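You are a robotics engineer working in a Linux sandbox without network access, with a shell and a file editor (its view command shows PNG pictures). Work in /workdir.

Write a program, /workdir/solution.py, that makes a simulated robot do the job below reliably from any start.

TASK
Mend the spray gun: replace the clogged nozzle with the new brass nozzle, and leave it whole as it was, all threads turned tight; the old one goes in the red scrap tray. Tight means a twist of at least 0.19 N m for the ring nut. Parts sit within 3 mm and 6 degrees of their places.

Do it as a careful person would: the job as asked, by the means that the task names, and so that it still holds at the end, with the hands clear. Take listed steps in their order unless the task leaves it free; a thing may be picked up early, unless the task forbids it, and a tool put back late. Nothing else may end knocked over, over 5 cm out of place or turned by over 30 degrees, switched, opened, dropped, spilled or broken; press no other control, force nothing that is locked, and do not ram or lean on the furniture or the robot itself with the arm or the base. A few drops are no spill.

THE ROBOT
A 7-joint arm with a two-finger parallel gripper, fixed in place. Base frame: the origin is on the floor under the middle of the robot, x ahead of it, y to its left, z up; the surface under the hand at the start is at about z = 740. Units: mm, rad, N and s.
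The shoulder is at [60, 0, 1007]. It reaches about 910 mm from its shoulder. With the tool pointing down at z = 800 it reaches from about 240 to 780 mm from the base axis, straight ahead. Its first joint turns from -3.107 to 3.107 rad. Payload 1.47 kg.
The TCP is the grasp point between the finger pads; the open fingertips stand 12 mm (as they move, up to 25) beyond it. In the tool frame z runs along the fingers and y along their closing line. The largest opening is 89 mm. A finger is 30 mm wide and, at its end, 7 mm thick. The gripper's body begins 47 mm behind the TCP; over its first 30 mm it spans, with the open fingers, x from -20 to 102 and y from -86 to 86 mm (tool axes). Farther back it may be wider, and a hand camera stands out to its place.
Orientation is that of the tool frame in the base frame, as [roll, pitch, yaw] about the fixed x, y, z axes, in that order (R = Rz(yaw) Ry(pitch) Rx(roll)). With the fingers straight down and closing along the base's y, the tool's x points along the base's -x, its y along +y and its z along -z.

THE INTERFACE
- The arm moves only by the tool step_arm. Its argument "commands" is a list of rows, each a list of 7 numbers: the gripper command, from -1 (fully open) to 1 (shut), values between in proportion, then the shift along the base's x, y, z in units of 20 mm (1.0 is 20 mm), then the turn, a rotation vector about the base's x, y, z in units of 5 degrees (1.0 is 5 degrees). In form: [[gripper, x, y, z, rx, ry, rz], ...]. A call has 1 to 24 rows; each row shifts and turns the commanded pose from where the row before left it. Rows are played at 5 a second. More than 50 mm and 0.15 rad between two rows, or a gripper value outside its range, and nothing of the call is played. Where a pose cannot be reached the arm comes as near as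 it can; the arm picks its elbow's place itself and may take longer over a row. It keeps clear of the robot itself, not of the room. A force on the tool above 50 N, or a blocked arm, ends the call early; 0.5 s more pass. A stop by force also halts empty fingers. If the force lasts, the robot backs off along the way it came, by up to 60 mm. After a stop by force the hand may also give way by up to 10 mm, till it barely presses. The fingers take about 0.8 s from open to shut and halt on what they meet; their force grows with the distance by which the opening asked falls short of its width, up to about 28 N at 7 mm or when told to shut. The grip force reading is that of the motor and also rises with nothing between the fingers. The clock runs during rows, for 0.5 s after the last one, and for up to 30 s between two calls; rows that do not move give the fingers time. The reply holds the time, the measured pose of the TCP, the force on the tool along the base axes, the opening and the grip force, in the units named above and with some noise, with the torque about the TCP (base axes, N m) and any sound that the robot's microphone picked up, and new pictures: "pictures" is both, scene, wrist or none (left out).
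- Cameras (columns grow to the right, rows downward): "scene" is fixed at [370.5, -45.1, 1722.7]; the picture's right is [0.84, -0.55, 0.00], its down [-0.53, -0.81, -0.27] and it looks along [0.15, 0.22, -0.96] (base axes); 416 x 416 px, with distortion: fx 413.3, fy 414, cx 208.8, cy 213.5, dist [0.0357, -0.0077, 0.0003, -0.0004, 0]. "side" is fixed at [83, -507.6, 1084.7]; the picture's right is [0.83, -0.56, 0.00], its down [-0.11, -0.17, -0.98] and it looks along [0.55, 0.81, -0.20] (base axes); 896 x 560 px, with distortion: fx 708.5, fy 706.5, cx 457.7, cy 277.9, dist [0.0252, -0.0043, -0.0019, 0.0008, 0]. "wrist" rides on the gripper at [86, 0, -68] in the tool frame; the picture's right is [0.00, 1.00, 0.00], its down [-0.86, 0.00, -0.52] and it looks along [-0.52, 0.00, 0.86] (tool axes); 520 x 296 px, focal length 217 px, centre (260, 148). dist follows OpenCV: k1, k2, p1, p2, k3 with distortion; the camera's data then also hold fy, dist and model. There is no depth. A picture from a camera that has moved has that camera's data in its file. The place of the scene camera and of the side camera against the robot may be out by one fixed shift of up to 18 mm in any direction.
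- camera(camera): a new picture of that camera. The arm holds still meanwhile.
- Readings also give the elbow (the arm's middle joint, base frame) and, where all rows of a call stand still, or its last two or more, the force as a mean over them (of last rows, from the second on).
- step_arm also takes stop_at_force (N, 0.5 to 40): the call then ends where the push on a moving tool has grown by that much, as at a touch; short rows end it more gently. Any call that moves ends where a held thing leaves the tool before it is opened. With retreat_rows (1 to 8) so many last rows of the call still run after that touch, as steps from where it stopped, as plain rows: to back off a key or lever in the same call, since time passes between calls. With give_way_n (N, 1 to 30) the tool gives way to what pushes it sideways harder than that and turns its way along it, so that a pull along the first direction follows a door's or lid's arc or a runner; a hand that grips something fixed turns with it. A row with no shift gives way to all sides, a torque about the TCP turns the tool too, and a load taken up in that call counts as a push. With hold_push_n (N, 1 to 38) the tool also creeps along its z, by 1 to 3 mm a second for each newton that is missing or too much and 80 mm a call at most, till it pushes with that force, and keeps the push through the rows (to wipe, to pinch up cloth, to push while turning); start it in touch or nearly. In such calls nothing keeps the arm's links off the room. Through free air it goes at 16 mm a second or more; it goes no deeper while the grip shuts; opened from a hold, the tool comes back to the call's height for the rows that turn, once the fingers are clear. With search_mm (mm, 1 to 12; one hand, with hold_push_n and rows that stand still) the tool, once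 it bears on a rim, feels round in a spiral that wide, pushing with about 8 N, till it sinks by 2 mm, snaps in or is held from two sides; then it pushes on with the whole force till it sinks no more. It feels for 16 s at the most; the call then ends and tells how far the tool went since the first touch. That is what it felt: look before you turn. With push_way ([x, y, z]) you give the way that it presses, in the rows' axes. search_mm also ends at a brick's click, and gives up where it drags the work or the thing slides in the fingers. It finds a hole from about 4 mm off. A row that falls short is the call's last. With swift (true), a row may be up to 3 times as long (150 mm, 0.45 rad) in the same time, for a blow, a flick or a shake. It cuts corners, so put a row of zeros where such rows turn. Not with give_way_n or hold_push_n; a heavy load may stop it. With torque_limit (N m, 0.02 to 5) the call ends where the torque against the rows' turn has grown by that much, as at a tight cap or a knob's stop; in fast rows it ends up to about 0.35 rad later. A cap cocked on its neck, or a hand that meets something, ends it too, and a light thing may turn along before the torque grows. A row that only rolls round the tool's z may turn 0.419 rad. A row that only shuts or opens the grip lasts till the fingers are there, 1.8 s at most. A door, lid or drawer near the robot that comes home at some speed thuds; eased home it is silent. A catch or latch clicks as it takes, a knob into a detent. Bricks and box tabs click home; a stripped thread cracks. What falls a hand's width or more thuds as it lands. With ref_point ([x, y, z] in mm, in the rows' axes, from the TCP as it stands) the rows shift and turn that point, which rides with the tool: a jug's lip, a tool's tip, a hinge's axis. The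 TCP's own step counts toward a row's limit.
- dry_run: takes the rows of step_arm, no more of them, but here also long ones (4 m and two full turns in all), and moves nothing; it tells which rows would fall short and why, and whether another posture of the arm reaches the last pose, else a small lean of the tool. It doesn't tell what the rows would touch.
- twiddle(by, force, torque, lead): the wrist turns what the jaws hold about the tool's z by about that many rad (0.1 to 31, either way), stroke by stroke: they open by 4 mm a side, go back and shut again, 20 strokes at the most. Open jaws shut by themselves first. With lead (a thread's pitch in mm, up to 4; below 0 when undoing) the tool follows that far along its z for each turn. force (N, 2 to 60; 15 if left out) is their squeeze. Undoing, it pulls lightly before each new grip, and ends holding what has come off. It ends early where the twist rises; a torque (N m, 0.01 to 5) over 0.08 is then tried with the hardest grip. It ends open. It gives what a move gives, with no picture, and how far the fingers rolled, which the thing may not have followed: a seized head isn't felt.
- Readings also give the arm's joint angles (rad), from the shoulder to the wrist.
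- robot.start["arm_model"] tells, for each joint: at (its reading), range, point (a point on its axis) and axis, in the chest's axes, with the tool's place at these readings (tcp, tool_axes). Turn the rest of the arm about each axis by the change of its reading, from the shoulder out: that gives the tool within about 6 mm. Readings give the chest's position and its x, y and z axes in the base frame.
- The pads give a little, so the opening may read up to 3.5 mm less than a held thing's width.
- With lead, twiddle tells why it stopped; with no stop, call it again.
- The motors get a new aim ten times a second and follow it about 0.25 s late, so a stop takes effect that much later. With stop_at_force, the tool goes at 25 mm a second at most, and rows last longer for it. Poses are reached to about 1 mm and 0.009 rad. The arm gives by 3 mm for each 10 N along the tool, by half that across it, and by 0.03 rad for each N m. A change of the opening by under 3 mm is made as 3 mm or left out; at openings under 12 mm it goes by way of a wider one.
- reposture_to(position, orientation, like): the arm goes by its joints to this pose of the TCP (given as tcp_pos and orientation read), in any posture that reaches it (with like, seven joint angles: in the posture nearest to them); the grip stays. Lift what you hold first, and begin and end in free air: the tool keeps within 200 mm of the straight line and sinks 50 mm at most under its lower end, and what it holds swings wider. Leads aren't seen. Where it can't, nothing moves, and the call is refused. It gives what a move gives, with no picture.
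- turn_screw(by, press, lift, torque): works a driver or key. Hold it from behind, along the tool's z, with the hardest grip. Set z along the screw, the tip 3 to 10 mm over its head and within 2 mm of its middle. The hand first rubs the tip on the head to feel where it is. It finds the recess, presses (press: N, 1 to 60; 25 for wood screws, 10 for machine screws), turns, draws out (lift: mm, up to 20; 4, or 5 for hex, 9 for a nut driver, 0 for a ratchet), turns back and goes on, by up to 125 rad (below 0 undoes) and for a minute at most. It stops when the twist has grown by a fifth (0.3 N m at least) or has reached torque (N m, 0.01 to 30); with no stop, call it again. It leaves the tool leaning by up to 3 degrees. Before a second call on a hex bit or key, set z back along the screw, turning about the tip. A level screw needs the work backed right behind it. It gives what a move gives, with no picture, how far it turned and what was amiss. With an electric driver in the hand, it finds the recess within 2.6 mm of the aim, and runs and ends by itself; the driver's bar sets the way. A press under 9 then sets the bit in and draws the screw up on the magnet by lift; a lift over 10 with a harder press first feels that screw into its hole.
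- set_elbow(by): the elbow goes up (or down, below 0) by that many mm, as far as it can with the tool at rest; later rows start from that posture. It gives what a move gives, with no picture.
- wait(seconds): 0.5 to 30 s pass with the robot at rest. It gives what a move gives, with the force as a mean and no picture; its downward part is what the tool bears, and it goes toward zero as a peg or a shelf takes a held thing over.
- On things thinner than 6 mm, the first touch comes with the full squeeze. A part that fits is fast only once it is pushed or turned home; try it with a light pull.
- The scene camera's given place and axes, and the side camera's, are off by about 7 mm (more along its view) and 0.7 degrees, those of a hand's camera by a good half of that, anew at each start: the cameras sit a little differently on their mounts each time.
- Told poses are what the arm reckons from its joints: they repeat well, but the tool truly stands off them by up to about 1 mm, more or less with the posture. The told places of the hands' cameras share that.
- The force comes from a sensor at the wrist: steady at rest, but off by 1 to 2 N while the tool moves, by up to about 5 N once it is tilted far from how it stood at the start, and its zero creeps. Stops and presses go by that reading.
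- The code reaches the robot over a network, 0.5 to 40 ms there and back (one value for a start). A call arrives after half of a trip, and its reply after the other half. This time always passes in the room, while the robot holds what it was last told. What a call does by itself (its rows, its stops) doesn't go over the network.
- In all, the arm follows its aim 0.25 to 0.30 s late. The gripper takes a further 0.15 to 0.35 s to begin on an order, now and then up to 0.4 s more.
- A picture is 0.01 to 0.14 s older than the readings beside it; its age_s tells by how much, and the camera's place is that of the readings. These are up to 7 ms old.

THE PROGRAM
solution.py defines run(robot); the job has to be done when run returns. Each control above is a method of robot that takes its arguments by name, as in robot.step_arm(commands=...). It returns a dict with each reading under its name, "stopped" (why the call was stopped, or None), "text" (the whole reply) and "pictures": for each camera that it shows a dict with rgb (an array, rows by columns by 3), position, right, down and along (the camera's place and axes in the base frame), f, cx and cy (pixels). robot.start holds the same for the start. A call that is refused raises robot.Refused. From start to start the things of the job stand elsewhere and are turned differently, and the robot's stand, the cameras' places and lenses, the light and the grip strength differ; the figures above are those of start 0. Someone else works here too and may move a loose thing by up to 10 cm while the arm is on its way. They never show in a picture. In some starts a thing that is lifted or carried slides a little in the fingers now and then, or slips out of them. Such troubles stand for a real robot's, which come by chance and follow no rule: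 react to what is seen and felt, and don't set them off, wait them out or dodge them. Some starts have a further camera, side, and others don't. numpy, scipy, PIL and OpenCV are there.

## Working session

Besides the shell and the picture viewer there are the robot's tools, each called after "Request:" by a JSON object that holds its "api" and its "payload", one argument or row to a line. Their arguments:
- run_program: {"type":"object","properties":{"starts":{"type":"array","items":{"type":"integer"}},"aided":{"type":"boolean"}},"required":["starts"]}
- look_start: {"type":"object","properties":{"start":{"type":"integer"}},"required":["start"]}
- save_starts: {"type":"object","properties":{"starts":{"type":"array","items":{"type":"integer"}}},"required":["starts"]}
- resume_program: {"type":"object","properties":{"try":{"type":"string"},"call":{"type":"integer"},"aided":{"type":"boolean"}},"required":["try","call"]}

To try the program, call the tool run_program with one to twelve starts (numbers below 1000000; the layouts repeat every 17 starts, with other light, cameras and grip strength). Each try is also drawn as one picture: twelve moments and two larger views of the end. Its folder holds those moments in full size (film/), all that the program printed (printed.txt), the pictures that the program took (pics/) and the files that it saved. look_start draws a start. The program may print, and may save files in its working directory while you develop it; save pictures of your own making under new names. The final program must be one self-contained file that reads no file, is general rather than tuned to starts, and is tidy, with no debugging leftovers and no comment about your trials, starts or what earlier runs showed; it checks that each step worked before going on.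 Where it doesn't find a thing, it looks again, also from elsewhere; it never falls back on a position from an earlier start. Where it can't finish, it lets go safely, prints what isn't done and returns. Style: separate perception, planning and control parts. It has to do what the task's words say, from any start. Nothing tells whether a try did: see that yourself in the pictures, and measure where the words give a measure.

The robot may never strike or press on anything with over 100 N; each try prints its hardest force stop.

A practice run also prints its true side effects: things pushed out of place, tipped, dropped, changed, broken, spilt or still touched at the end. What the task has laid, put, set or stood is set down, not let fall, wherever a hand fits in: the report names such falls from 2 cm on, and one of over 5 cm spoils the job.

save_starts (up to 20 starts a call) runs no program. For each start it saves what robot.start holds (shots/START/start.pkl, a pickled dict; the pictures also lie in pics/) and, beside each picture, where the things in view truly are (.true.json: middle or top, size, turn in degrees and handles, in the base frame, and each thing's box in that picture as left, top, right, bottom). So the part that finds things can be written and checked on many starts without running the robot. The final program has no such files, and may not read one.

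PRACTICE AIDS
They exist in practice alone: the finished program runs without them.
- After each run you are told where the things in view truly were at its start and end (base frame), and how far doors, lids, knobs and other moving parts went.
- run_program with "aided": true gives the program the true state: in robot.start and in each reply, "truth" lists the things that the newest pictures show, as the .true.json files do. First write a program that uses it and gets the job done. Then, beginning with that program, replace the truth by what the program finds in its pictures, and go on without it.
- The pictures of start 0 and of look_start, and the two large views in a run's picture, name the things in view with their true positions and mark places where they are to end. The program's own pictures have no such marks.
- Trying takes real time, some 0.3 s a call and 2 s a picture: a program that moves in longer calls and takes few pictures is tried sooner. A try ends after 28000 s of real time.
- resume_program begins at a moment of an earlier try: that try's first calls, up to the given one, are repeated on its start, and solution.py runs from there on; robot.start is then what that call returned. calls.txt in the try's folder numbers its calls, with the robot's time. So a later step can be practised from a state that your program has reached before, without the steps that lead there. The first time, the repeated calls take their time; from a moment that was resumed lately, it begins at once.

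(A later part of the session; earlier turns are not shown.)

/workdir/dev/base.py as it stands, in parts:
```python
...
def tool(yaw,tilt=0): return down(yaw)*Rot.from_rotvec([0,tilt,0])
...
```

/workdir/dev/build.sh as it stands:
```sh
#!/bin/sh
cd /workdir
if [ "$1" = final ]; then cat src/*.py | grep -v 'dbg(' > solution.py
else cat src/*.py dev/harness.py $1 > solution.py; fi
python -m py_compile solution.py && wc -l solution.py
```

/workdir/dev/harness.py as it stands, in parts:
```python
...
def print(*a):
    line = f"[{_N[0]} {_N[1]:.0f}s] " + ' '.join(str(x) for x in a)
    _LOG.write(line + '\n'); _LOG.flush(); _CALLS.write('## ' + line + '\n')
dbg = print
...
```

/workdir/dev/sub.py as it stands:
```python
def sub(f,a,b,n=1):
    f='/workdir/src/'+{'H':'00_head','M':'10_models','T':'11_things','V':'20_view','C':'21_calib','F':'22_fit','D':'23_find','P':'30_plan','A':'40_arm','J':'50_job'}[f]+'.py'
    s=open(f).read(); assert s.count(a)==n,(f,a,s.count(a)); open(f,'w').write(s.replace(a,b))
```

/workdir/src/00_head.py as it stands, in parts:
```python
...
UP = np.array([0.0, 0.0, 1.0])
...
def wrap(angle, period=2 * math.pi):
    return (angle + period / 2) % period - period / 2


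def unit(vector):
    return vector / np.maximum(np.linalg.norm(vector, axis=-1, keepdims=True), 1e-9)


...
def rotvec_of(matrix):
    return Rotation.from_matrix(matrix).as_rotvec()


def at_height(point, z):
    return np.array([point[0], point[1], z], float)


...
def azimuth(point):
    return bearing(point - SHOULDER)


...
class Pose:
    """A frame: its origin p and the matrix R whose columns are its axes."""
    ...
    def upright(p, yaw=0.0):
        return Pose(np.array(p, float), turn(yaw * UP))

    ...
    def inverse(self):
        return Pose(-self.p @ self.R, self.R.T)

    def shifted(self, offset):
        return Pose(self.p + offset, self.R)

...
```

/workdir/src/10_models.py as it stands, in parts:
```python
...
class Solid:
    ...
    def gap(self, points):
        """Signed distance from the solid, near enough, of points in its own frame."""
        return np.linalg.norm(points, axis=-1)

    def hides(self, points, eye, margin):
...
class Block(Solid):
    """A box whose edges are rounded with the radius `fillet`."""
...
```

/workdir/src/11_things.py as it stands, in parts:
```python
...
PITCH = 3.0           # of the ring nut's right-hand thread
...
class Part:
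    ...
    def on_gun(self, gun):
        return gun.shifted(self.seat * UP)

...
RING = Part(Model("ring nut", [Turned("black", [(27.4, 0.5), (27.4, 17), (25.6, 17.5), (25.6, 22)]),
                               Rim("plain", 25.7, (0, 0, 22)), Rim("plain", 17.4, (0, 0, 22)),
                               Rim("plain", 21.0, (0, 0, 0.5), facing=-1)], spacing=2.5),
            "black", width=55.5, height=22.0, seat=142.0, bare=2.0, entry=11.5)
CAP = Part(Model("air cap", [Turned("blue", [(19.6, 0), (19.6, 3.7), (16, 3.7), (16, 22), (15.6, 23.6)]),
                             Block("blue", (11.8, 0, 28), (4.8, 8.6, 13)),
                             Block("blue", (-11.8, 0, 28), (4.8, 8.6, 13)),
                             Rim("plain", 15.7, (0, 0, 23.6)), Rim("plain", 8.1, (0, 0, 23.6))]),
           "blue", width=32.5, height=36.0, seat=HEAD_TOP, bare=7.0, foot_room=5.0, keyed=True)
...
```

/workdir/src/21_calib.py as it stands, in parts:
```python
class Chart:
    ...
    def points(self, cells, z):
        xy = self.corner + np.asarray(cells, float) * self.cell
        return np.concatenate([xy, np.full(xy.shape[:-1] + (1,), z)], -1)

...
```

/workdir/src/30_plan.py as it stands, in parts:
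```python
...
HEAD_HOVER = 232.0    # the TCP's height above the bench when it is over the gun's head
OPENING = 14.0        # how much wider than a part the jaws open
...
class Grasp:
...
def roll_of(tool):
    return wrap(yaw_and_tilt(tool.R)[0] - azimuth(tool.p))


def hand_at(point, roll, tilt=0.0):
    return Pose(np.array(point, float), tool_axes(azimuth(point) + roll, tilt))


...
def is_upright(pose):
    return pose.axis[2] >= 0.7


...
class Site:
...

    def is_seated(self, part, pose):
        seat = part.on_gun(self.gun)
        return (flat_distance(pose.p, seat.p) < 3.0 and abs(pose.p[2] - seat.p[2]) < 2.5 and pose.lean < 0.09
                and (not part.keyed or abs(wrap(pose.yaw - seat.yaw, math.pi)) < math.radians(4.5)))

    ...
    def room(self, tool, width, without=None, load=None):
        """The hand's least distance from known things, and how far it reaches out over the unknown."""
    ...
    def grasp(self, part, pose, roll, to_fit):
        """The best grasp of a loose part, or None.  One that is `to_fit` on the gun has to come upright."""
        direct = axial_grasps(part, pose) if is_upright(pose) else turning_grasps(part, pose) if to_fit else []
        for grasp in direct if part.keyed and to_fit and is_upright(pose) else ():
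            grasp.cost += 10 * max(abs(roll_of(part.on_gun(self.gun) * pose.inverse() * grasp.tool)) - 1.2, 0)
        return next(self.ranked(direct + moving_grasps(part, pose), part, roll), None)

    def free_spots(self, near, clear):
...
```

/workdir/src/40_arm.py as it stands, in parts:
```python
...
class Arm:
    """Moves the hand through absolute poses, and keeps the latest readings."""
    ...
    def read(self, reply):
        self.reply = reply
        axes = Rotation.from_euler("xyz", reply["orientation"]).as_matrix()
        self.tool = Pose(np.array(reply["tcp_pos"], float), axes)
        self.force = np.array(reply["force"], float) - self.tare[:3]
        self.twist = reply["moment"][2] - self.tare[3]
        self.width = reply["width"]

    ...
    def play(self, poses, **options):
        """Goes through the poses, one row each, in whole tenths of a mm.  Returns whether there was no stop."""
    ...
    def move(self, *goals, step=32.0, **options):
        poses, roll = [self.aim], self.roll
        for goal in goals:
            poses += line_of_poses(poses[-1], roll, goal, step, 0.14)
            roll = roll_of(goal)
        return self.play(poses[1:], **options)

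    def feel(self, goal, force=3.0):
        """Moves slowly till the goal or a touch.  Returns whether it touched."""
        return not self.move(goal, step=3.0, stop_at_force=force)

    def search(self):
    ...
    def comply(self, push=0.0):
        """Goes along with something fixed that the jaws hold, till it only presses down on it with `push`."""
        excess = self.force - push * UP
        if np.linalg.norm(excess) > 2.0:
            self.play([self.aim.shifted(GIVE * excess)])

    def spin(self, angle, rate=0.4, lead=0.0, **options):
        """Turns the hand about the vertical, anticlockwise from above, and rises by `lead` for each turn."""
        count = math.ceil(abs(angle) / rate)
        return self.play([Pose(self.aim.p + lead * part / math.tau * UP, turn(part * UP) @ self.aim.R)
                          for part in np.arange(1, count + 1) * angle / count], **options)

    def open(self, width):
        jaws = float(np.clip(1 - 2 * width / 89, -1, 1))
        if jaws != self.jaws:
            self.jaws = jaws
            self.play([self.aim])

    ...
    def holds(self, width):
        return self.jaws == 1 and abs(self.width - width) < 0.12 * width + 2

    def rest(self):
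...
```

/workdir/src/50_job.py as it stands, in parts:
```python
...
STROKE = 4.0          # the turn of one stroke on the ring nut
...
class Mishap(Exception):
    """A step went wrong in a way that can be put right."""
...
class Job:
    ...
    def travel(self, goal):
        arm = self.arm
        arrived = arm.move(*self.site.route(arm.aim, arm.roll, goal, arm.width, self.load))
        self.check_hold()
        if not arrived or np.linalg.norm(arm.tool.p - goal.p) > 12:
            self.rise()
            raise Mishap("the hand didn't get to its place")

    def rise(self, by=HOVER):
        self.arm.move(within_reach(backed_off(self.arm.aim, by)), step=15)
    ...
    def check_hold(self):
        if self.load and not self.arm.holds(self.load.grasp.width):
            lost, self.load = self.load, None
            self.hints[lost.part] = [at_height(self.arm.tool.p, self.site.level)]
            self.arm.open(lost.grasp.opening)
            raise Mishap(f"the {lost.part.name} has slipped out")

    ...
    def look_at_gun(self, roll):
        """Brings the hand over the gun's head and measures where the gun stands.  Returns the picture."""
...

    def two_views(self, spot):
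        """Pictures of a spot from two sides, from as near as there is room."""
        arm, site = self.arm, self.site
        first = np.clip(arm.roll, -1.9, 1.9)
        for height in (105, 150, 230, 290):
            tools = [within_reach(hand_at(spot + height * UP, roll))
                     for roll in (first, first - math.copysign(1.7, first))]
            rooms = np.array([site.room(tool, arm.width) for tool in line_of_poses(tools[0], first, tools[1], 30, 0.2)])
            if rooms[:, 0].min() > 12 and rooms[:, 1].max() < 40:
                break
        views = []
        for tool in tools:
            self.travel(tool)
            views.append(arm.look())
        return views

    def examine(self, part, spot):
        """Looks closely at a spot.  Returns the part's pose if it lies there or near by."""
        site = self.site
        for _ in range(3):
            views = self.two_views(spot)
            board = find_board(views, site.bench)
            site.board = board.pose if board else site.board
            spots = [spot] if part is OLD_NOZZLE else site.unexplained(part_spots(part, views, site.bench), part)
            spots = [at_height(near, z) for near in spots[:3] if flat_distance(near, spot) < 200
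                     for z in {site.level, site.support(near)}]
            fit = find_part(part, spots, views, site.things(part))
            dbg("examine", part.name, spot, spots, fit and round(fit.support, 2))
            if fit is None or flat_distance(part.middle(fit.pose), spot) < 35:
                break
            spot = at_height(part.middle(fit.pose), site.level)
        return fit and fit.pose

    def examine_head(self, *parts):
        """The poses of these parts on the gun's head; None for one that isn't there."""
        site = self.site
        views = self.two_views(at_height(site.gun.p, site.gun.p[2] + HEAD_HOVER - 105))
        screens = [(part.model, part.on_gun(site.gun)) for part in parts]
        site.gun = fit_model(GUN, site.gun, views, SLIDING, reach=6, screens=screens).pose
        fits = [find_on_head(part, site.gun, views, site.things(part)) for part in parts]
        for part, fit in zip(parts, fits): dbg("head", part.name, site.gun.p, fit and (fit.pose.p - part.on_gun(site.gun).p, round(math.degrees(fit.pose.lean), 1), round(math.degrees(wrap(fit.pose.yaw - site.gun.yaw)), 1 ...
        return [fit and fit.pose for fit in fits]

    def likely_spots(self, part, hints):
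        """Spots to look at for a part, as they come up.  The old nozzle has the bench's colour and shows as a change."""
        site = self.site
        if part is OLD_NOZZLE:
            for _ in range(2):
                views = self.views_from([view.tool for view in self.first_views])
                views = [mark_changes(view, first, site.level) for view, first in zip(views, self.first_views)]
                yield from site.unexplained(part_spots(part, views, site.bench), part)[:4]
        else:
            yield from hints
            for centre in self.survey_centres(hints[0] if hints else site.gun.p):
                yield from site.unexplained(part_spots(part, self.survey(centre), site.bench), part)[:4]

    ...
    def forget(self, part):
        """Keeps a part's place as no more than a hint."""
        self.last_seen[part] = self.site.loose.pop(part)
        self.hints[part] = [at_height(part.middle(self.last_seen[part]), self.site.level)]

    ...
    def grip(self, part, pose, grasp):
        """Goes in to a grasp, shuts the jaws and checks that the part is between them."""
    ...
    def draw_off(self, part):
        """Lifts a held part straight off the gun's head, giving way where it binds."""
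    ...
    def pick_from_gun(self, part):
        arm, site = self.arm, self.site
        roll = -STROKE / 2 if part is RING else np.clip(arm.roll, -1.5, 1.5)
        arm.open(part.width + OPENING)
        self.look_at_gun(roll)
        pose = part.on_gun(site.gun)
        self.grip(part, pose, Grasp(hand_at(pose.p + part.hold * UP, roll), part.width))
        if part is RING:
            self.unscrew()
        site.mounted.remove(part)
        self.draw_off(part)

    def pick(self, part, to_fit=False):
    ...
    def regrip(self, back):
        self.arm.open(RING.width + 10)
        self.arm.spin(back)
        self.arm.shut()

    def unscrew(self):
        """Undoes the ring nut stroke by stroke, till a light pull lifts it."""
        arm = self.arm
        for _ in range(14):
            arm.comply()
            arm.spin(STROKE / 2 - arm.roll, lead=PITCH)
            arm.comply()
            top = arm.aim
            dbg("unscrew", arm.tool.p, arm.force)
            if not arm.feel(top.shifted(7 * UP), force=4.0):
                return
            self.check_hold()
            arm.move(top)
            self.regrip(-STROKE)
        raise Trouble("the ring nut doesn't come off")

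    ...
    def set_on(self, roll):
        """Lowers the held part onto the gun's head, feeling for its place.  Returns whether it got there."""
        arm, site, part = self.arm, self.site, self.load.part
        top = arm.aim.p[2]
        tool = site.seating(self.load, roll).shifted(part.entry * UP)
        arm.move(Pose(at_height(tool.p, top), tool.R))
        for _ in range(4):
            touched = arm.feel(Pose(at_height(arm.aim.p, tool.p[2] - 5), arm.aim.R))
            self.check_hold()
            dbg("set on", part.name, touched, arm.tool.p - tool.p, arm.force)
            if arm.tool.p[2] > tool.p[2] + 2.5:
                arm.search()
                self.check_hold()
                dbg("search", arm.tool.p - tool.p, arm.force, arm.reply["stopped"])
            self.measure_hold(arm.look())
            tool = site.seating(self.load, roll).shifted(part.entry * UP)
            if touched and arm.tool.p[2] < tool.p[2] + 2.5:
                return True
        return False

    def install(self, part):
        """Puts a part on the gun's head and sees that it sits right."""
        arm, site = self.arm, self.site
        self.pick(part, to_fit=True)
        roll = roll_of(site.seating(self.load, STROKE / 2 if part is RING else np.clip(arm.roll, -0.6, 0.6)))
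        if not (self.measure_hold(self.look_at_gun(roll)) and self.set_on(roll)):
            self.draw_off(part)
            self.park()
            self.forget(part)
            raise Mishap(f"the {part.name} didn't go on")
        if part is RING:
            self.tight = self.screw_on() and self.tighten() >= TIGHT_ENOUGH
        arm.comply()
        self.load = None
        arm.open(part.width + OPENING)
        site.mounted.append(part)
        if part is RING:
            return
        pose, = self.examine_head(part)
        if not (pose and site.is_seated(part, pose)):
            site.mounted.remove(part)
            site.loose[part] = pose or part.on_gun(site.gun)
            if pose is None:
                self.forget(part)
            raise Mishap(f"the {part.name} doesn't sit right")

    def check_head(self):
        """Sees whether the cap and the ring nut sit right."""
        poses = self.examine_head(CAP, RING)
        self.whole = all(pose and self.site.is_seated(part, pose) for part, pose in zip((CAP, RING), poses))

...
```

```bash
cd /workdir; python - <<'E'
exec(open('/workdir/dev/sub.py').read())
sub('M','''        """Signed distance from the solid, near enough, of points in its own frame."""
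        return np.linalg.norm(points, axis=-1)
''','''        """Signed distance from the solid, near enough, of points in its own frame.  A mere edge has no body."""
        return np.full(points.shape[:-1], np.inf)
''')
sub('T','''                             Block("blue", (11.8, 0, 28), (4.8, 8.6, 13)),
                             Block("blue", (-11.8, 0, 28), (4.8, 8.6, 13)),
''','''                             Block("blue", (12.1, 0, 28.1), (5.1, 9.1, 14.2), fillet=1.4),
                             Block("blue", (-12.1, 0, 28.1), (5.1, 9.1, 14.2), fillet=1.4),
''')
# control
sub('A','''        return not self.move(goal, step=3.0, stop_at_force=force)
''','''        start, way = self.aim.p, unit(goal.p - self.aim.p)
        touched = not self.move(goal, step=3.0, stop_at_force=force)
        if touched:
            self.aim = Pose(start + way * ((self.tool.p - start) @ way), goal.R)
        return touched

    def settle(self):
        """In free air, makes up for what is left between the aim and the hand's place."""
        goal = self.aim
        if np.linalg.norm(self.tool.p - goal.p) > 1.6 or np.linalg.norm(rotvec_of(goal.R @ self.tool.R.T)) > 0.02:
            dbg("SETTLE", self.tool.p - goal.p, np.degrees(rotvec_of(goal.R @ self.tool.R.T)))
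            self.aim = self.tool
            self.play([goal])
''')
sub('A','''        return self.jaws == 1 and abs(self.width - width) < 0.12 * width + 2
''','''        return self.jaws == 1 and self.reply["finger_force"] > 8 and abs(self.width - width) < 0.12 * width + 2
''')
sub('J','''            raise Mishap("the hand didn't get to its place")
''','''            raise Mishap("the hand didn't get to its place")
        arm.settle()
''')
sub('J','''        for _ in range(14):
            arm.comply()
            arm.spin(STROKE / 2 - arm.roll, lead=PITCH)
            arm.comply()
            top = arm.aim
            dbg("unscrew", arm.tool.p, arm.force)
            if not arm.feel(top.shifted(7 * UP), force=4.0):
                return
            self.check_hold()
            arm.move(top)
            self.regrip(-STROKE)
''','''        for _ in range(14):
            arm.comply()
            arm.spin(STROKE / 2 - arm.roll, lead=PITCH)
            arm.comply()
            top, height = arm.aim, arm.tool.p[2]
            dbg("unscrew", arm.tool.p, arm.force)
            arm.feel(top.shifted(7 * UP), force=4.0)
            if arm.tool.p[2] > height + 1.5:
                return
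            self.check_hold()
            self.regrip(-STROKE)
''')
sub('J','''            touched = arm.feel(Pose(at_height(arm.aim.p, tool.p[2] - 5), arm.aim.R))
            self.check_hold()
''','''            for _ in range(2):
                touched = arm.feel(Pose(at_height(arm.aim.p, tool.p[2] - 5), arm.aim.R))
                self.check_hold()
                if arm.tool.p[2] < tool.p[2] + 2.5:
                    break
''')
# keyed grasps
sub('P','''        for grasp in direct if part.keyed and to_fit and is_upright(pose) else ():
            grasp.cost += 10 * max(abs(roll_of(part.on_gun(self.gun) * pose.inverse() * grasp.tool)) - 1.2, 0)
''','''        for grasp in direct if part.keyed and to_fit and is_upright(pose) else ():
            grasp.cost += 12 * abs(math.sin(grasp.tool.yaw - pose.yaw))
            grasp.cost += 12 * (abs(roll_of(part.on_gun(self.gun) * pose.inverse() * grasp.tool)) > 1.9)
''')
sub('P','''        """The best grasp of a loose part, or None.  One that is `to_fit` on the gun has to come upright."""''',
'''        """The best grasp of a loose part, or None.  One that is `to_fit` on the gun has to come upright.

        The cap's turn is measured best with the camera in line with its horns.
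        """''')
sub('P','''    def is_seated(self, part, pose):
        seat = part.on_gun(self.gun)
''','''    def handle_roll(self):
        """The roll that has the camera in line with the gun's handle."""
        return wrap(self.gun.yaw - azimuth(self.gun.p), math.pi)

    def is_seated(self, part, pose, degrees):
        """Whether a part is on its seat; the cap may be turned by so many degrees."""
        seat = part.on_gun(self.gun)
''')
sub('P','< math.radians(4.5)))','< math.radians(degrees)))')
sub('J','site.is_seated(part, pose)):','site.is_seated(part, pose, 2.5)):')
sub('J','self.site.is_seated(part, pose) for part','self.site.is_seated(part, pose, 4.5) for part')
sub('J','''    def two_views(self, spot):
        """Pictures of a spot from two sides, from as near as there is room."""
        arm, site = self.arm, self.site
        first = np.clip(arm.roll, -1.9, 1.9)
''','''    def two_views(self, spot, first):
        """Pictures of a spot from two sides, the `first` roll and another, from as near as there is room."""
        arm, site = self.arm, self.site
''')
sub('J','views = self.two_views(spot)','views = self.two_views(spot, np.clip(self.arm.roll, -1.9, 1.9))')
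sub('J','site.gun.p[2] + HEAD_HOVER - 105))','site.gun.p[2] + HEAD_HOVER - 105), site.handle_roll())')
sub('J','''        roll = -STROKE / 2 if part is RING else np.clip(arm.roll, -1.5, 1.5)
        arm.open(part.width + OPENING)
        self.look_at_gun(roll)
        pose = part.on_gun(site.gun)
        self.grip(part, pose, Grasp(hand_at(pose.p + part.hold * UP, roll), part.width))
        if part is RING:
            self.unscrew()
        site.mounted.remove(part)
        self.draw_off(part)
''','''        roll = -STROKE / 2 if part is RING else site.handle_roll()
        arm.open(part.width + OPENING)
        self.look_at_gun(roll)
        pose = part.on_gun(site.gun)
        if part is not RING:
            site.mounted.remove(part)
            site.loose[part] = pose
            self.forget(part)
        self.grip(part, pose, Grasp(hand_at(pose.p + part.hold * UP, roll), part.width))
        if part is RING:
            self.unscrew()
            site.mounted.remove(part)
        self.draw_off(part)
''')
E
grep -n "def take_off" -A12 src/50_job.py
```

```text
402:    def take_off(self, part):
403-        """Takes a part off the gun and puts it on the bench."""
404-        site = self.site
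405-        if not (self.load or part in site.mounted):
406-            self.locate(part)
407-            if not site.is_on_head(site.loose[part]):
408-                return
409-        self.pick(part)
410-        self.park()
411-
412-    def scrap(self):
413-        """Sets the old nozzle down in the middle of the tray."""
414-        arm, site = self.arm, self.site
```

```bash
cd /workdir; python - <<'E'
exec(open('/workdir/dev/sub.py').read())
sub('J','''            self.check_hold()
            self.regrip(-STROKE)
''','''            self.check_hold()
            arm.move(top)
            self.regrip(-STROKE)
''')
E
cat > dev/x_drop.py <<'E'


# ---- stress: let parts go at random while they are carried ----
_S = dict(job=None, load=None, count=None, drops=0, rng=None, per={})
_P, _MAX = 0.55, 4
_play = Arm.play
def _stress(self, poses, **options):
    job = _S['job']
    load = job.load if job else None
    if load is None or load.part in job.site.mounted or self.jaws != 1 or 'search_mm' in options or 'torque_limit' in options:
        return _play(self, poses, **options)
    if _S['load'] is not load:
        _S['load'] = load
        want = _S['drops'] < _MAX and _S['per'].get(load.part, 0) < 1 and _S['rng'].random() < _P
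        _S['count'] = _S['rng'].uniform(15, 420) if want else None
    if _S['count'] is None: return _play(self, poses, **options)
    way = np.cumsum([np.linalg.norm(b.p - a.p) for a, b in zip([self.aim, *poses], poses)])
    if not len(way) or way[-1] < _S['count']:
        _S['count'] -= way[-1] if len(way) else 0
        return _play(self, poses, **options)
    k = int(np.searchsorted(way, _S['count'])); _S['count'] = None
    if k > 20:
        if not _play(self, poses[:k - 10], **options): return False
        poses, k = poses[k - 10:], 10
    rows = self.rows(poses[:k + 3]) + [[0.0] * 7] * 2
    for row in rows[k:]: row[0] = float(np.clip(1 - 2 * (load.grasp.width + 10) / 89, -1, 1))
    _S['drops'] += 1; _S['per'][load.part] = _S['per'].get(load.part, 0) + 1
    self.read(self.robot.step_arm(commands=rows))
    self.read(self.robot.step_arm(commands=[[1.0] + [0.0] * 6]))
    t = next((t for t in self.reply.get('truth') or [] if t['name'] == load.part.name), None)
    print('DROP', load.part.name, self.tool.p, '->', t and (t['centre'], t['yaw'], t['tilt']))
    self.aim = self.tool
    return False
Arm.play = _stress
_init = Job.__init__
def _init2(self, robot):
    _init(self, robot); _S['job'] = self
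    _S['rng'] = np.random.default_rng(int(np.asarray(robot.start['pictures']['wrist']['rgb']).sum()) + _SEED)
Job.__init__ = _init2
_SEED = 1
E
dev/build.sh dev/x_drop.py
```

```text
1896 solution.py
```

Request:
{"api": "run_program", "payload": {
  "starts": [9,10,11,12,13,14,15,16,17,18,19,20],
  "aided": true
}}

```text
start 9: the program ran to its end; ended at 541 s after 285 calls; force stops 0; side effects: none; picture: runs/017_start9/film.png
truly, at the start (base frame, mm): plaster spray gun middle [648.0, -35.0, 818.0], turned -74.0 degrees; brass nozzle middle [714.0, 207.0, 751.0], turned -97.0 degrees; air cap middle [636.0, 4.0, 914.0], turned -74.0 degrees; ring nut middle [636.0, 4.0, 893.0], turned -74.0 degrees; clogged nozzle middle [636.0, 4.0, 902.0], turned -74.0 degrees; gun scrap top [610.0, -290.0, 744.0], turned -61.0 degrees
truly, at the end (base frame, mm): plaster spray gun middle [648.0, -35.0, 818.0], turned -74.0 degrees; brass nozzle middle [637.0, 4.0, 902.0], turned -100.0 degrees; air cap middle [637.0, 4.0, 914.0], turned -74.0 degrees; ring nut middle [636.0, 4.0, 893.0], turned 116.0 degrees; clogged nozzle middle [614.0, -290.0, 762.0], turned -134.0 degrees; gun scrap top [610.0, -290.0, 744.0], turned -61.0 degrees; red scrap tray middle [610.0, -290.0, 752.0], turned -61.0 degrees; spray gun leaflet middle [885.0, -157.0, 873.0], turned -81.0 degrees; blue work shorts middle [794.0, -527.0, 773.0], its own corners (two of the hem, then the upper outer ends) [[784.0, -572.0, 741.0], [913.0, -563.0, 741.0], [912.0, -459.0, 746.0], [764.0, -433.0, 742.0]], the middle of its top edge [870.0, -506.0, 741.0], 18% lying open

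start 10: the program ran to its end; ended at 604 s after 315 calls; force stops 0; side effects: none; picture: runs/017_start10/film.png
truly, at the start (base frame, mm): plaster spray gun middle [487.0, 155.0, 818.0], turned -76.0 degrees; brass nozzle middle [616.0, 422.0, 767.0], turned 172.0 degrees; air cap middle [477.0, 194.0, 914.0], turned -76.0 degrees; ring nut middle [477.0, 194.0, 893.0], turned -76.0 degrees; clogged nozzle middle [477.0, 194.0, 902.0], turned -76.0 degrees; gun scrap top [522.0, -77.0, 744.0], turned -129.0 degrees; spares board middle [579.0, 390.0, 751.0], turned -89.0 degrees
truly, at the end (base frame, mm): plaster spray gun middle [487.0, 155.0, 818.0], turned -76.0 degrees; brass nozzle middle [478.0, 195.0, 902.0], turned 113.0 degrees; air cap middle [478.0, 195.0, 914.0], turned -76.0 degrees; ring nut middle [477.0, 194.0, 893.0], turned 116.0 degrees; clogged nozzle middle [522.0, -75.0, 762.0], turned -76.0 degrees; gun scrap top [522.0, -77.0, 744.0], turned -129.0 degrees; red scrap tray middle [522.0, -77.0, 752.0], turned -129.0 degrees; blue work shorts middle [744.0, -327.0, 773.0], its own corners (two of the hem, then the upper outer ends) [[734.0, -372.0, 741.0], [863.0, -363.0, 741.0], [862.0, -259.0, 746.0], [714.0, -233.0, 742.0]], the middle of its top edge [820.0, -306.0, 741.0], 18% lying open; spray gun leaflet middle [865.0, 121.0, 873.0], turned -83.0 degrees

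start 11: the program ran to its end; ended at 480 s after 249 calls; force stops 0; side effects: none; picture: runs/017_start11/film.png
truly, at the start (base frame, mm): plaster spray gun middle [727.0, 134.0, 818.0], turned -84.0 degrees; brass nozzle middle [614.0, 452.0, 751.0], turned 173.0 degrees; air cap middle [722.0, 174.0, 914.0], turned -84.0 degrees; ring nut middle [722.0, 174.0, 893.0], turned -84.0 degrees; clogged nozzle middle [722.0, 174.0, 902.0], turned -84.0 degrees; gun scrap top [647.0, -129.0, 744.0], turned -93.0 degrees
truly, at the end (base frame, mm): plaster spray gun middle [727.0, 134.0, 818.0], turned -84.0 degrees; brass nozzle middle [723.0, 174.0, 902.0], turned -167.0 degrees; air cap middle [723.0, 174.0, 914.0], turned -84.0 degrees; ring nut middle [722.0, 174.0, 893.0], turned -166.0 degrees; clogged nozzle middle [649.0, -132.0, 762.0], turned -174.0 degrees; gun scrap top [647.0, -129.0, 744.0], turned -93.0 degrees; red scrap tray middle [647.0, -129.0, 752.0], turned -93.0 degrees; blue work shorts middle [794.0, -327.0, 773.0], its own corners (two of the hem, then the upper outer ends) [[784.0, -372.0, 741.0], [913.0, -363.0, 741.0], [912.0, -259.0, 746.0], [764.0, -233.0, 742.0]], the middle of its top edge [870.0, -306.0, 741.0], 18% lying open; spray gun leaflet middle [948.0, 136.0, 873.0], turned -94.0 degrees

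start 12: the program ran to its end; ended at 432 s after 209 calls; force stops 0; side effects: gun clogged was dropped, not set down; picture: runs/017_start12/film.png
truly, at the start (base frame, mm): plaster spray gun middle [572.0, 149.0, 818.0], turned -69.0 degrees; brass nozzle middle [615.0, 436.0, 767.0], turned 94.0 degrees; air cap middle [557.0, 187.0, 914.0], turned -69.0 degrees; ring nut middle [557.0, 187.0, 893.0], turned -69.0 degrees; clogged nozzle middle [557.0, 187.0, 902.0], turned -69.0 degrees; gun scrap top [533.0, -62.0, 744.0], turned -77.0 degrees; red scrap tray middle [533.0, -62.0, 752.0], turned -77.0 degrees
truly, at the end (base frame, mm): plaster spray gun middle [572.0, 149.0, 818.0], turned -69.0 degrees; brass nozzle middle [615.0, 436.0, 767.0], turned 94.0 degrees; air cap middle [390.0, 275.0, 758.0], turned -39.0 degrees; ring nut middle [413.0, 145.0, 751.0], turned -133.0 degrees; clogged nozzle middle [540.0, -47.0, 755.0], turned -7.0 degrees; gun scrap top [533.0, -62.0, 744.0], turned -77.0 degrees; spray gun leaflet middle [833.0, 63.0, 873.0], turned -87.0 degrees; red scrap tray middle [533.0, -62.0, 752.0], turned -77.0 degrees; spares board middle [573.0, 389.0, 751.0], turned -94.0 degrees

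start 13: the program ran to its end; ended at 441 s after 238 calls; force stops 0; side effects: none; picture: runs/017_start13/film.png
truly, at the start (base frame, mm): plaster spray gun middle [568.0, 190.0, 818.0], turned -52.0 degrees; brass nozzle middle [539.0, 408.0, 751.0], turned 115.0 degrees; air cap middle [543.0, 222.0, 914.0], turned -52.0 degrees; ring nut middle [543.0, 222.0, 893.0], turned -52.0 degrees; clogged nozzle middle [543.0, 222.0, 902.0], turned -52.0 degrees; gun scrap top [603.0, -14.0, 744.0], turned -83.0 degrees
truly, at the end (base frame, mm): plaster spray gun middle [568.0, 190.0, 818.0], turned -52.0 degrees; brass nozzle middle [543.0, 221.0, 902.0], turned 137.0 degrees; air cap middle [542.0, 221.0, 914.0], turned -52.0 degrees; ring nut middle [543.0, 222.0, 893.0], turned 176.0 degrees; clogged nozzle middle [603.0, -15.0, 762.0], turned -82.0 degrees; gun scrap top [603.0, -14.0, 744.0], turned -83.0 degrees; red scrap tray middle [603.0, -14.0, 752.0], turned -83.0 degrees; spray gun leaflet middle [866.0, 161.0, 873.0], turned -82.0 degrees; blue work shorts middle [794.0, -276.0, 773.0], its own corners (two of the hem, then the upper outer ends) [[784.0, -322.0, 741.0], [913.0, -313.0, 741.0], [912.0, -209.0, 746.0], [764.0, -183.0, 742.0]], the middle of its top edge [870.0, -256.0, 741.0], 18% lying open

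start 14: the program ran to its end; ended at 519 s after 255 calls; force stops 0; side effects: none; picture: runs/017_start14/film.png
truly, at the start (base frame, mm): plaster spray gun middle [519.0, 157.0, 818.0], turned -90.0 degrees; brass nozzle middle [554.0, 348.0, 758.0], turned 131.0 degrees; air cap middle [519.0, 197.0, 914.0], turned -90.0 degrees; ring nut middle [519.0, 197.0, 893.0], turned -90.0 degrees; clogged nozzle middle [519.0, 197.0, 902.0], turned -90.0 degrees; gun scrap top [548.0, -73.0, 744.0], turned -121.0 degrees
truly, at the end (base frame, mm): plaster spray gun middle [519.0, 157.0, 818.0], turned -90.0 degrees; brass nozzle middle [524.0, 213.0, 914.0], turned -175.0 degrees; air cap middle [428.0, 264.0, 758.0], turned -75.0 degrees; ring nut middle [369.0, 176.0, 751.0], turned -157.0 degrees; clogged nozzle middle [549.0, -75.0, 762.0], turned 120.0 degrees; gun scrap top [548.0, -73.0, 744.0], turned -121.0 degrees; spares board middle [535.0, 413.0, 751.0], turned -72.0 degrees

start 15: the program ran to its end; ended at 474 s after 254 calls; force stops 0; side effects: none; picture: runs/017_start15/film.png
truly, at the start (base frame, mm): plaster spray gun middle [683.0, -59.0, 818.0], turned -52.0 degrees; brass nozzle middle [582.0, 238.0, 758.0], turned 10.0 degrees; air cap middle [658.0, -27.0, 914.0], turned -52.0 degrees; ring nut middle [658.0, -27.0, 893.0], turned -52.0 degrees; clogged nozzle middle [658.0, -27.0, 902.0], turned -52.0 degrees; gun scrap top [621.0, -281.0, 744.0], turned -86.0 degrees
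truly, at the end (base frame, mm): plaster spray gun middle [683.0, -59.0, 818.0], turned -52.0 degrees; brass nozzle middle [657.0, -27.0, 902.0], turned -11.0 degrees; air cap middle [658.0, -27.0, 914.0], turned -51.0 degrees; ring nut middle [658.0, -27.0, 893.0], turned 102.0 degrees; clogged nozzle middle [620.0, -281.0, 762.0], turned -74.0 degrees; gun scrap top [621.0, -281.0, 744.0], turned -86.0 degrees; red scrap tray middle [621.0, -281.0, 752.0], turned -86.0 degrees; spray gun leaflet middle [926.0, -173.0, 873.0], turned -91.0 degrees; blue work shorts middle [794.0, -526.0, 773.0], its own corners (two of the hem, then the upper outer ends) [[784.0, -572.0, 741.0], [913.0, -563.0, 741.0], [912.0, -459.0, 746.0], [764.0, -433.0, 742.0]], the middle of its top edge [870.0, -506.0, 741.0], 18% lying open

start 16: the program ran to its end; ended at 630 s after 323 calls; force stops 0; side effects: none; picture: runs/017_start16/film.png
truly, at the start (base frame, mm): plaster spray gun middle [547.0, 150.0, 818.0], turned -130.0 degrees; brass nozzle middle [659.0, 324.0, 758.0], turned -163.0 degrees; air cap middle [573.0, 182.0, 914.0], turned -130.0 degrees; ring nut middle [573.0, 182.0, 893.0], turned -130.0 degrees; clogged nozzle middle [573.0, 182.0, 902.0], turned -130.0 degrees; gun scrap top [565.0, -67.0, 744.0], turned -85.0 degrees; red scrap tray middle [565.0, -67.0, 752.0], turned -85.0 degrees
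truly, at the end (base frame, mm): plaster spray gun middle [547.0, 150.0, 818.0], turned -130.0 degrees; brass nozzle middle [572.0, 181.0, 902.0], turned -64.0 degrees; air cap middle [572.0, 181.0, 914.0], turned -129.0 degrees; ring nut middle [573.0, 182.0, 893.0], turned -128.0 degrees; clogged nozzle middle [562.0, -69.0, 755.0], turned -139.0 degrees; gun scrap top [565.0, -67.0, 744.0], turned -85.0 degrees; red scrap tray middle [565.0, -67.0, 752.0], turned -85.0 degrees; blue work shorts middle [794.0, -327.0, 773.0], its own corners (two of the hem, then the upper outer ends) [[784.0, -372.0, 741.0], [913.0, -363.0, 741.0], [912.0, -259.0, 746.0], [764.0, -233.0, 742.0]], the middle of its top edge [870.0, -306.0, 741.0], 18% lying open

start 17: the program ran to its end; ended at 395 s after 208 calls; force stops 0; side effects: none; picture: runs/017_start17/film.png
truly, at the start (base frame, mm): plaster spray gun middle [517.0, 159.0, 818.0], turned -79.0 degrees; brass nozzle middle [545.0, 429.0, 758.0], turned 88.0 degrees; air cap middle [510.0, 198.0, 914.0], turned -79.0 degrees; ring nut middle [510.0, 198.0, 893.0], turned -79.0 degrees; clogged nozzle middle [510.0, 198.0, 902.0], turned -79.0 degrees; gun scrap top [587.0, -76.0, 744.0], turned -80.0 degrees; spares board middle [577.0, 365.0, 751.0], turned -85.0 degrees
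truly, at the end (base frame, mm): plaster spray gun middle [517.0, 159.0, 818.0], turned -80.0 degrees; brass nozzle middle [510.0, 199.0, 902.0], turned 47.0 degrees; air cap middle [510.0, 198.0, 914.0], turned -80.0 degrees; ring nut middle [510.0, 199.0, 893.0], turned 175.0 degrees; clogged nozzle middle [587.0, -77.0, 762.0], turned -139.0 degrees; gun scrap top [588.0, -76.0, 744.0], turned -80.0 degrees; red scrap tray middle [588.0, -76.0, 752.0], turned -80.0 degrees; blue work shorts middle [744.0, -327.0, 773.0], its own corners (two of the hem, then the upper outer ends) [[734.0, -372.0, 741.0], [863.0, -363.0, 741.0], [862.0, -259.0, 746.0], [714.0, -233.0, 742.0]], the middle of its top edge [820.0, -306.0, 741.0], 18% lying open; spray gun leaflet middle [882.0, 157.0, 873.0], turned -85.0 degrees

start 18: the program ran to its end; ended at 454 s after 243 calls; force stops 0; side effects: none; picture: runs/017_start18/film.png
truly, at the start (base frame, mm): plaster spray gun middle [428.0, -522.0, 818.0], turned -132.0 degrees; brass nozzle middle [567.0, -313.0, 758.0], turned -98.0 degrees; air cap middle [456.0, -492.0, 914.0], turned -132.0 degrees; ring nut middle [456.0, -492.0, 893.0], turned -132.0 degrees; clogged nozzle middle [456.0, -492.0, 902.0], turned -132.0 degrees; gun scrap top [123.0, -592.0, 744.0], turned -114.0 degrees; spares board middle [511.0, -291.0, 751.0], turned -134.0 degrees
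truly, at the end (base frame, mm): plaster spray gun middle [428.0, -522.0, 818.0], turned -132.0 degrees; brass nozzle middle [455.0, -493.0, 902.0], turned -119.0 degrees; air cap middle [455.0, -492.0, 914.0], turned -132.0 degrees; ring nut middle [455.0, -492.0, 893.0], turned 34.0 degrees; clogged nozzle middle [121.0, -592.0, 762.0], turned 159.0 degrees; gun scrap top [123.0, -592.0, 744.0], turned -114.0 degrees; red scrap tray middle [123.0, -592.0, 752.0], turned -114.0 degrees; blue work shorts middle [119.0, -934.0, 773.0], its own corners (two of the hem, then the upper outer ends) [[79.0, -958.0, 741.0], [177.0, -1044.0, 741.0], [250.0, -969.0, 746.0], [164.0, -846.0, 742.0]], the middle of its top edge [187.0, -973.0, 741.0], 18% lying open

start 19: the program ran to its end; ended at 444 s after 228 calls; force stops 0; side effects: gun clogged was dropped, not set down; picture: runs/017_start19/film.png
truly, at the start (base frame, mm): plaster spray gun middle [592.0, 417.0, 818.0], turned -45.0 degrees; brass nozzle middle [394.0, 462.0, 758.0], turned 15.0 degrees; air cap middle [563.0, 445.0, 914.0], turned -45.0 degrees; ring nut middle [563.0, 445.0, 893.0], turned -45.0 degrees; clogged nozzle middle [563.0, 445.0, 902.0], turned -45.0 degrees; gun scrap top [691.0, 156.0, 744.0], turned -17.0 degrees; spares board middle [360.0, 533.0, 751.0], turned -35.0 degrees
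truly, at the end (base frame, mm): plaster spray gun middle [592.0, 417.0, 818.0], turned -45.0 degrees; brass nozzle middle [394.0, 462.0, 758.0], turned 15.0 degrees; air cap middle [390.0, 351.0, 758.0], turned -45.0 degrees; ring nut middle [517.0, 352.0, 751.0], turned -58.0 degrees; clogged nozzle middle [702.0, 172.0, 755.0], turned 32.0 degrees; gun scrap top [689.0, 147.0, 744.0], turned -20.0 degrees; spares board middle [360.0, 533.0, 751.0], turned -35.0 degrees

start 20: the program ran to its end; ended at 328 s after 161 calls; force stops 0; side effects: gun clogged was dropped, not set down; picture: runs/017_start20/film.png
truly, at the start (base frame, mm): plaster spray gun middle [525.0, 132.0, 818.0], turned -69.0 degrees; brass nozzle middle [559.0, 345.0, 768.0], turned 34.0 degrees; air cap middle [511.0, 170.0, 914.0], turned -69.0 degrees; ring nut middle [511.0, 170.0, 893.0], turned -69.0 degrees; clogged nozzle middle [511.0, 170.0, 902.0], turned -69.0 degrees; gun scrap top [596.0, -131.0, 744.0], turned -88.0 degrees; red scrap tray middle [596.0, -131.0, 752.0], turned -88.0 degrees
truly, at the end (base frame, mm): plaster spray gun middle [525.0, 132.0, 818.0], turned -69.0 degrees; brass nozzle middle [559.0, 345.0, 768.0], turned 34.0 degrees; air cap middle [365.0, 276.0, 758.0], turned -69.0 degrees; ring nut middle [391.0, 100.0, 751.0], turned -144.0 degrees; clogged nozzle middle [602.0, -145.0, 762.0], turned -104.0 degrees; gun scrap top [596.0, -131.0, 744.0], turned -88.0 degrees; red scrap tray middle [596.0, -131.0, 752.0], turned -88.0 degrees; blue work shorts middle [744.0, -327.0, 773.0], its own corners (two of the hem, then the upper outer ends) [[734.0, -372.0, 741.0], [863.0, -363.0, 741.0], [862.0, -259.0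, 746.0], [714.0, -233.0, 742.0]], the middle of its top edge [820.0, -306.0, 741.0], 18% lying open; spray gun leaflet middle [863.0, 151.0, 873.0], turned -96.0 degrees
truly, parts that move: brown carton left bottom flap turns from 90 (shut) to 0 (open) degrees: 0 at the start, 0 to 0 on the way, 0 at the end; brown carton left wall turns from 90 (shut) to 0 (open) degrees: 2 at the start, 2 to 2 on the way, 2 at the end; brown carton front bottom flap turns from 90 (shut) to 0 (open) degrees: 0 at the start, 0 to 0 on the way, 0 at the end; brown carton back bottom flap turns from 90 (shut) to 0 (open) degrees: 0 at the start, 0 to 0 on the way, 0 at the end; brown carton back wall turns from 90 (shut) to 0 (open) degrees: 178 at the start, 178 to 178 on the way, 178 at the end; brown carton right bottom flap turns from 90 (shut) to 0 (open) degrees: -0 at the start, -0 to -0 on the way, -0 at the end
```

```bash
cd /workdir; cat > dev/brief.sh <<'E'
#!/bin/sh
for d in /workdir/runs/$1_*; do echo "== ${d##*/}"; grep -E "DROP|putting|located|stopping|not done|mended|again|SETTLE|Error|SOUND|looking" $d/log.txt | grep -v "^\[2[0-9] .*located" | sed 's/; putting that right//' | cut -c1-130; done
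E
chmod +x dev/brief.sh; dev/brief.sh 017
```

```text
== 017_start10
[70 126s] DROP ring nut [414.7 350.  997.4] -> ([421.0, 300.0, 751.0], -138.0, 180)
[71 128s] the ring nut has slipped out
[79 143s] located ring nut [420.9 300.5 750.6] 177.2 1
[117 223s] search [-0.4 -0.9 -1.4] [0.1 0.2 0.7] stopped in row 2: it sank and bears again, or is held from two sides; the command
[132 251s] DROP air cap [476.8 195.1 972.3] -> ([633.0, 207.0, 757.0], -84.0, 100)
[133 252s] the air cap has slipped out
[146 281s] located air cap [633.4 211.5 757.4] 100.3 -3
[160 305s] located air cap [615.8 226.5 757.6] 100.2 -33
[174 333s] located air cap [615.6 225.9 757.4] 100.9 -33
[188 359s] located air cap [615.7 226.2 757.7] 100.4 -64
[202 391s] located air cap [641.1 151.2 758. ] 0.5 -41
[233 457s] located ring nut [647.2 226.1 767. ] 90.6 90
[247 488s] located ring nut [615.6 226.8 750.9] 1.6 -134
[315 604s] the spray gun is mended
== 017_start11
[69 130s] DROP ring nut [589.8 125.  821.9] -> ([586.0, 109.0, 751.0], -144.0, 0)
[70 132s] the ring nut has slipped out
[74 139s] located ring nut [586.5 107.7 749.8] 1.4 -115
[82 157s] DROP air cap [723.  171.4 972.6] -> ([722.0, 174.0, 914.0], -84.0, 0)
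[83 158s] the air cap has slipped out
[87 164s] located air cap [722.7 172.4 913.4] 1.0 113
[126 244s] located brass nozzle [465.7 325.2 750. ] 89.2 85
[134 261s] DROP brass nozzle [457.6 318.6 811.7] -> ([455.0, 352.0, 751.0], -173.0, 90)
[135 262s] the brass nozzle has slipped out
[139 269s] located brass nozzle [454.4 351.2 749.5] 90.3 97
[153 298s] located brass nozzle [441.4 297.4 757.8] 0.5 -34
[249 480s] the spray gun is mended
== 017_start12
[69 143s] DROP ring nut [414.9 150.  938.6] -> ([413.0, 145.0, 751.0], -133.0, 0)
[70 145s] the ring nut has slipped out
[74 151s] located ring nut [412.9 145.7 750.2] 1.2 -105
[82 169s] DROP air cap [557.6 187.5 960.9] -> ([558.0, 187.0, 914.0], -69.0, 0)
[83 171s] the air cap has slipped out
[87 177s] located air cap [557.7 186.8 913.6] 0.4 127
[106 219s] DROP clogged nozzle [534.4 -61.7 860.5] -> ([540.0, -46.0, 755.0], -7.0, 90)
[107 220s] the clogged nozzle has slipped out
[123 255s] located clogged nozzle [542.9  -9.9 744.2] 89.9 88
[129 263s] the fingers met something on the way to the clogged nozzle
[148 307s] located clogged nozzle [542.7 -14.3 747.7] 90.0 -90
[153 316s] the fingers met something on the way to the clogged nozzle
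[207 429s] stopping: the clogged nozzle can't be found
[209 432s] not done: the clogged nozzle isn't in the tray; the brass nozzle isn't on the gun; the air cap and the ring nut aren't 
== 017_start13
[68 122s] DROP ring nut [414.7 150.1 793.9] -> ([400.0, 146.0, 751.0], -112.0, 0)
[69 123s] the ring nut has slipped out
[73 130s] located ring nut [399.8 145.  750.4] 1.0 -111
[82 151s] DROP air cap [414.7 325.4 887.2] -> ([413.0, 324.0, 758.0], 11.0, 0)
[83 152s] the air cap has slipped out
[87 158s] located air cap [413.2 322.6 757.5] 0.1 68
[111 206s] the brass nozzle has slipped out
[119 220s] located brass nozzle [387.7 450.5 751. ] 92.6 -91
[127 234s] the brass nozzle has slipped out
[131 240s] located brass nozzle [453.9 505.5 750.7] 92.0 -50
[145 271s] located brass nozzle [465.  -26.8 757.7] 0.8 -74
[234 437s] SETTLE [-0.4  0.  -1.6] [ 0.   0.  -0.6]
[238 441s] the spray gun is mended
== 017_start14
[69 128s] DROP ring nut [364.3 175.4 793.2] -> ([369.0, 176.0, 751.0], -157.0, 0)
[70 130s] the ring nut has slipped out
[74 137s] located ring nut [368.  175.  750.6] 0.8 -90
[83 157s] DROP air cap [366.2 298.9 971.9] -> ([428.0, 264.0, 758.0], -75.0, 0)
[84 159s] the air cap has slipped out
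[92 175s] located air cap [427.  262.8 757.5] 0.2 115
[130 252s] DROP brass nozzle [518.1 194.9 971.8] -> ([524.0, 213.0, 914.0], -175.0, 0)
[131 254s] the brass nozzle has slipped out
[223 452s] SETTLE [-0.5  0.1  0.1] [-0.   0.1  2.9]
[253 516s] stopping: the brass nozzle can't be found
[255 520s] not done: the brass nozzle isn't on the gun; the air cap and the ring nut aren't both in place; the ring nut isn't tigh
== 017_start15
[68 128s] DROP ring nut [515.  -74.7 793.4] -> ([518.0, -77.0, 751.0], -126.0, 0)
[69 130s] the ring nut has slipped out
[73 136s] located ring nut [518.3 -77.6 750.2] 1.1 -117
[82 157s] DROP air cap [489.8  50.4 857.7] -> ([494.0, 57.0, 758.0], -51.0, 0)
[83 158s] the air cap has slipped out
[87 165s] located air cap [493.4  56.3 757.1] 0.5 167
[95 186s] SETTLE [ 0.6 -0.8  1.3] [-0.   0.2 -0. ]
[111 214s] DROP brass nozzle [589.  207.9 971.8] -> ([565.0, 151.0, 751.0], -9.0, 90)
[112 215s] the brass nozzle has slipped out
[120 229s] located brass nozzle [564.8 150.7 750.1] 88.9 80
[135 255s] located brass nozzle [439.  149.7 750.9] 88.5 80
[143 268s] the brass nozzle has slipped out
[147 275s] located brass nozzle [442.2 163.6 750.3] 89.7 79
[161 304s] located brass nozzle [465.1 198.6 757.4] 0.4 -89
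[254 474s] the spray gun is mended
== 017_start16
[67 126s] DROP ring nut [415.2 225.4 996.7] -> ([370.0, 234.0, 751.0], 0.0, 180)
[68 128s] the ring nut has slipped out
[76 143s] located ring nut [370.3 234.6 750.4] 178.8 -17
[96 186s] DROP clogged nozzle [568.1  25.9 971.3] -> ([729.0, -69.0, 751.0], -139.0, 90)
[97 188s] the clogged nozzle has slipped out
[112 219s] located clogged nozzle [729.7 -69.1 749.7] 90.5 -49
[128 248s] the brass nozzle isn't where it was
[136 263s] located brass nozzle [664.9 264.6 757.3] 0.7 -38
[150 292s] located brass nozzle [665.8  75.5 757.1] 0.7 -62
[158 305s] DROP brass nozzle [665.7  76.3 914.2] -> ([746.0, 74.0, 751.0], 89.0, 90)
[159 306s] the brass nozzle has slipped out
[167 321s] located brass nozzle [746.2  74.7 750.5] 90.6 179
[181 349s] located brass nozzle [415.   25.4 749.3] 88.3 -91
[195 379s] located brass nozzle [415.6 -98.  757. ] 0.9 -85
[207 406s] search [-1.8 -0.9 -0.4] [0.6 1.1 1.1] stopped in row 2: it sank and bears again, or is held from two sides; the command
[246 483s] located ring nut [416.  249.7 766.4] 90.1 90
[260 514s] located ring nut [415.3 250.5 750.4] 1.0 -117
[323 630s] the spray gun is mended
== 017_start17
[68 126s] DROP ring nut [364.7 174.7 938.5] -> ([346.0, 161.0, 751.0], -140.0, 0)
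[69 128s] the ring nut has slipped out
[81 152s] located ring nut [346.4 162.2 750.2] 0.6 -160
[119 232s] search [-0.7 -0.6 -0.9] [-0.3 -0.7  1. ] stopped in row 2: it sank and bears again, or is held from two sides; the comm
[208 395s] the spray gun is mended
== 017_start18
[68 128s] DROP ring nut [ 365.  -374.7  851.7] -> ([366.0, -370.0, 751.0], 145.0, 0)
[69 129s] the ring nut has slipped out
[73 136s] located ring nut [ 366.2 -370.3  750.7] 1.2 -169
[107 206s] DROP brass nozzle [ 566.6 -314.   972.1] -> ([562.0, -344.0, 751.0], -173.0, 90)
[108 208s] the brass nozzle has slipped out
[112 214s] located brass nozzle [ 562.7 -343.7  750.3] 92.3 -83
[120 229s] the brass nozzle has slipped out
[128 243s] located brass nozzle [ 504.8 -209.5  750.4] 92.6 87
[143 277s] located brass nozzle [ 440.7 -174.8  758.1] 0.3 -70
[243 454s] the spray gun is mended
== 017_start19
[68 122s] DROP ring nut [440.2 349.7 909.8] -> ([517.0, 352.0, 751.0], -58.0, 180)
[69 124s] the ring nut has slipped out
[77 139s] located ring nut [516.8 350.9 749.9] 178.0 32
[97 180s] DROP clogged nozzle [692.  155.2 915.9] -> ([682.0, 170.0, 755.0], -147.0, 90)
[98 182s] the clogged nozzle has slipped out
[118 225s] located clogged nozzle [661.8 200.2 754.2] 90.7 -57
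[124 235s] the fingers met something on the way to the clogged nozzle
[143 276s] located clogged nozzle [656.7 204.1 746.3] 90.0 -132
[149 286s] the fingers met something on the way to the clogged nozzle
[161 312s] SETTLE [-0.4  0.8  2.2] [-0.5  0.1 -0. ]
[164 317s] SETTLE [ 0.4  0.2 -2.1] [ 0.   0.1 -0.1]
[178 345s] located clogged nozzle [660.8 199.  753.6] 91.0 -48
[184 355s] the fingers met something on the way to the clogged nozzle
[199 387s] located clogged nozzle [653.7 207.2 753.4] 0.2 -35
[207 400s] the clogged nozzle has slipped out
[226 440s] located clogged nozzle [339.7 546.7 750. ] 0.6 -106
[226 440s] stopping: there is no room to take the clogged nozzle
[228 444s] not done: the clogged nozzle isn't in the tray; the brass nozzle isn't on the gun; the air cap and the ring nut aren't 
== 017_start20
[68 128s] DROP ring nut [389.3 100.  851.9] -> ([391.0, 100.0, 751.0], -144.0, 0)
[69 130s] the ring nut has slipped out
[73 136s] located ring nut [391.1  99.5 750.5] 2.1 -98
[92 176s] the clogged nozzle has slipped out
[96 182s] located clogged nozzle [511.1 168.8 903. ] 0.9 54
[104 199s] DROP clogged nozzle [ 595.2 -130.   915.9] -> ([602.0, -145.0, 762.0], -104.0, 0)
[105 200s] the clogged nozzle has slipped out
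[159 324s] stopping: the clogged nozzle can't be found
[161 328s] not done: the clogged nozzle isn't in the tray; the brass nozzle isn't on the gun; the air cap and the ring nut aren't 
== 017_start9
[69 125s] DROP ring nut [490.1   0.4 793.7] -> ([487.0, -1.0, 751.0], -137.0, 0)
[70 126s] the ring nut has slipped out
[74 133s] located ring nut [487.2  -1.9 750.1] 1.3 -128
[93 174s] SETTLE [ 0.5 -1.2  1.7] [-0.1  0.1 -0.1]
[114 212s] SETTLE [-0.5  1.5  0.4] [-0.1  0.2  0.1]
[116 213s] located brass nozzle [514.4 250.1 749.9] 89.5 22
[124 231s] DROP brass nozzle [493.1 226.4 811.3] -> ([519.0, 255.0, 751.0], -39.0, 90)
[125 232s] the brass nozzle has slipped out
[133 247s] located brass nozzle [519.  254.8 751.1] 89.3 50
[147 274s] located brass nozzle [465.2 249.5 758.1] 0.4 4
[159 297s] search [-1.   0.6 -0.8] [ 0.2 -0.1  1.3] stopped in row 2: it sank and bears again, or is held from two sides; the comm
[174 322s] DROP air cap [576.3 -60.8 971.8] -> ([560.0, -141.0, 757.0], 174.0, 100)
[175 324s] the air cap has slipped out
[183 340s] located air cap [ 559.6 -142.2  756.8] 100.9 -86
[197 365s] located air cap [ 492.2 -124.1  756.7] 100.7 -87
[211 398s] located air cap [ 415.4 -175.7  757.5] 0.2 -57
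[285 541s] the spray gun is mended
```

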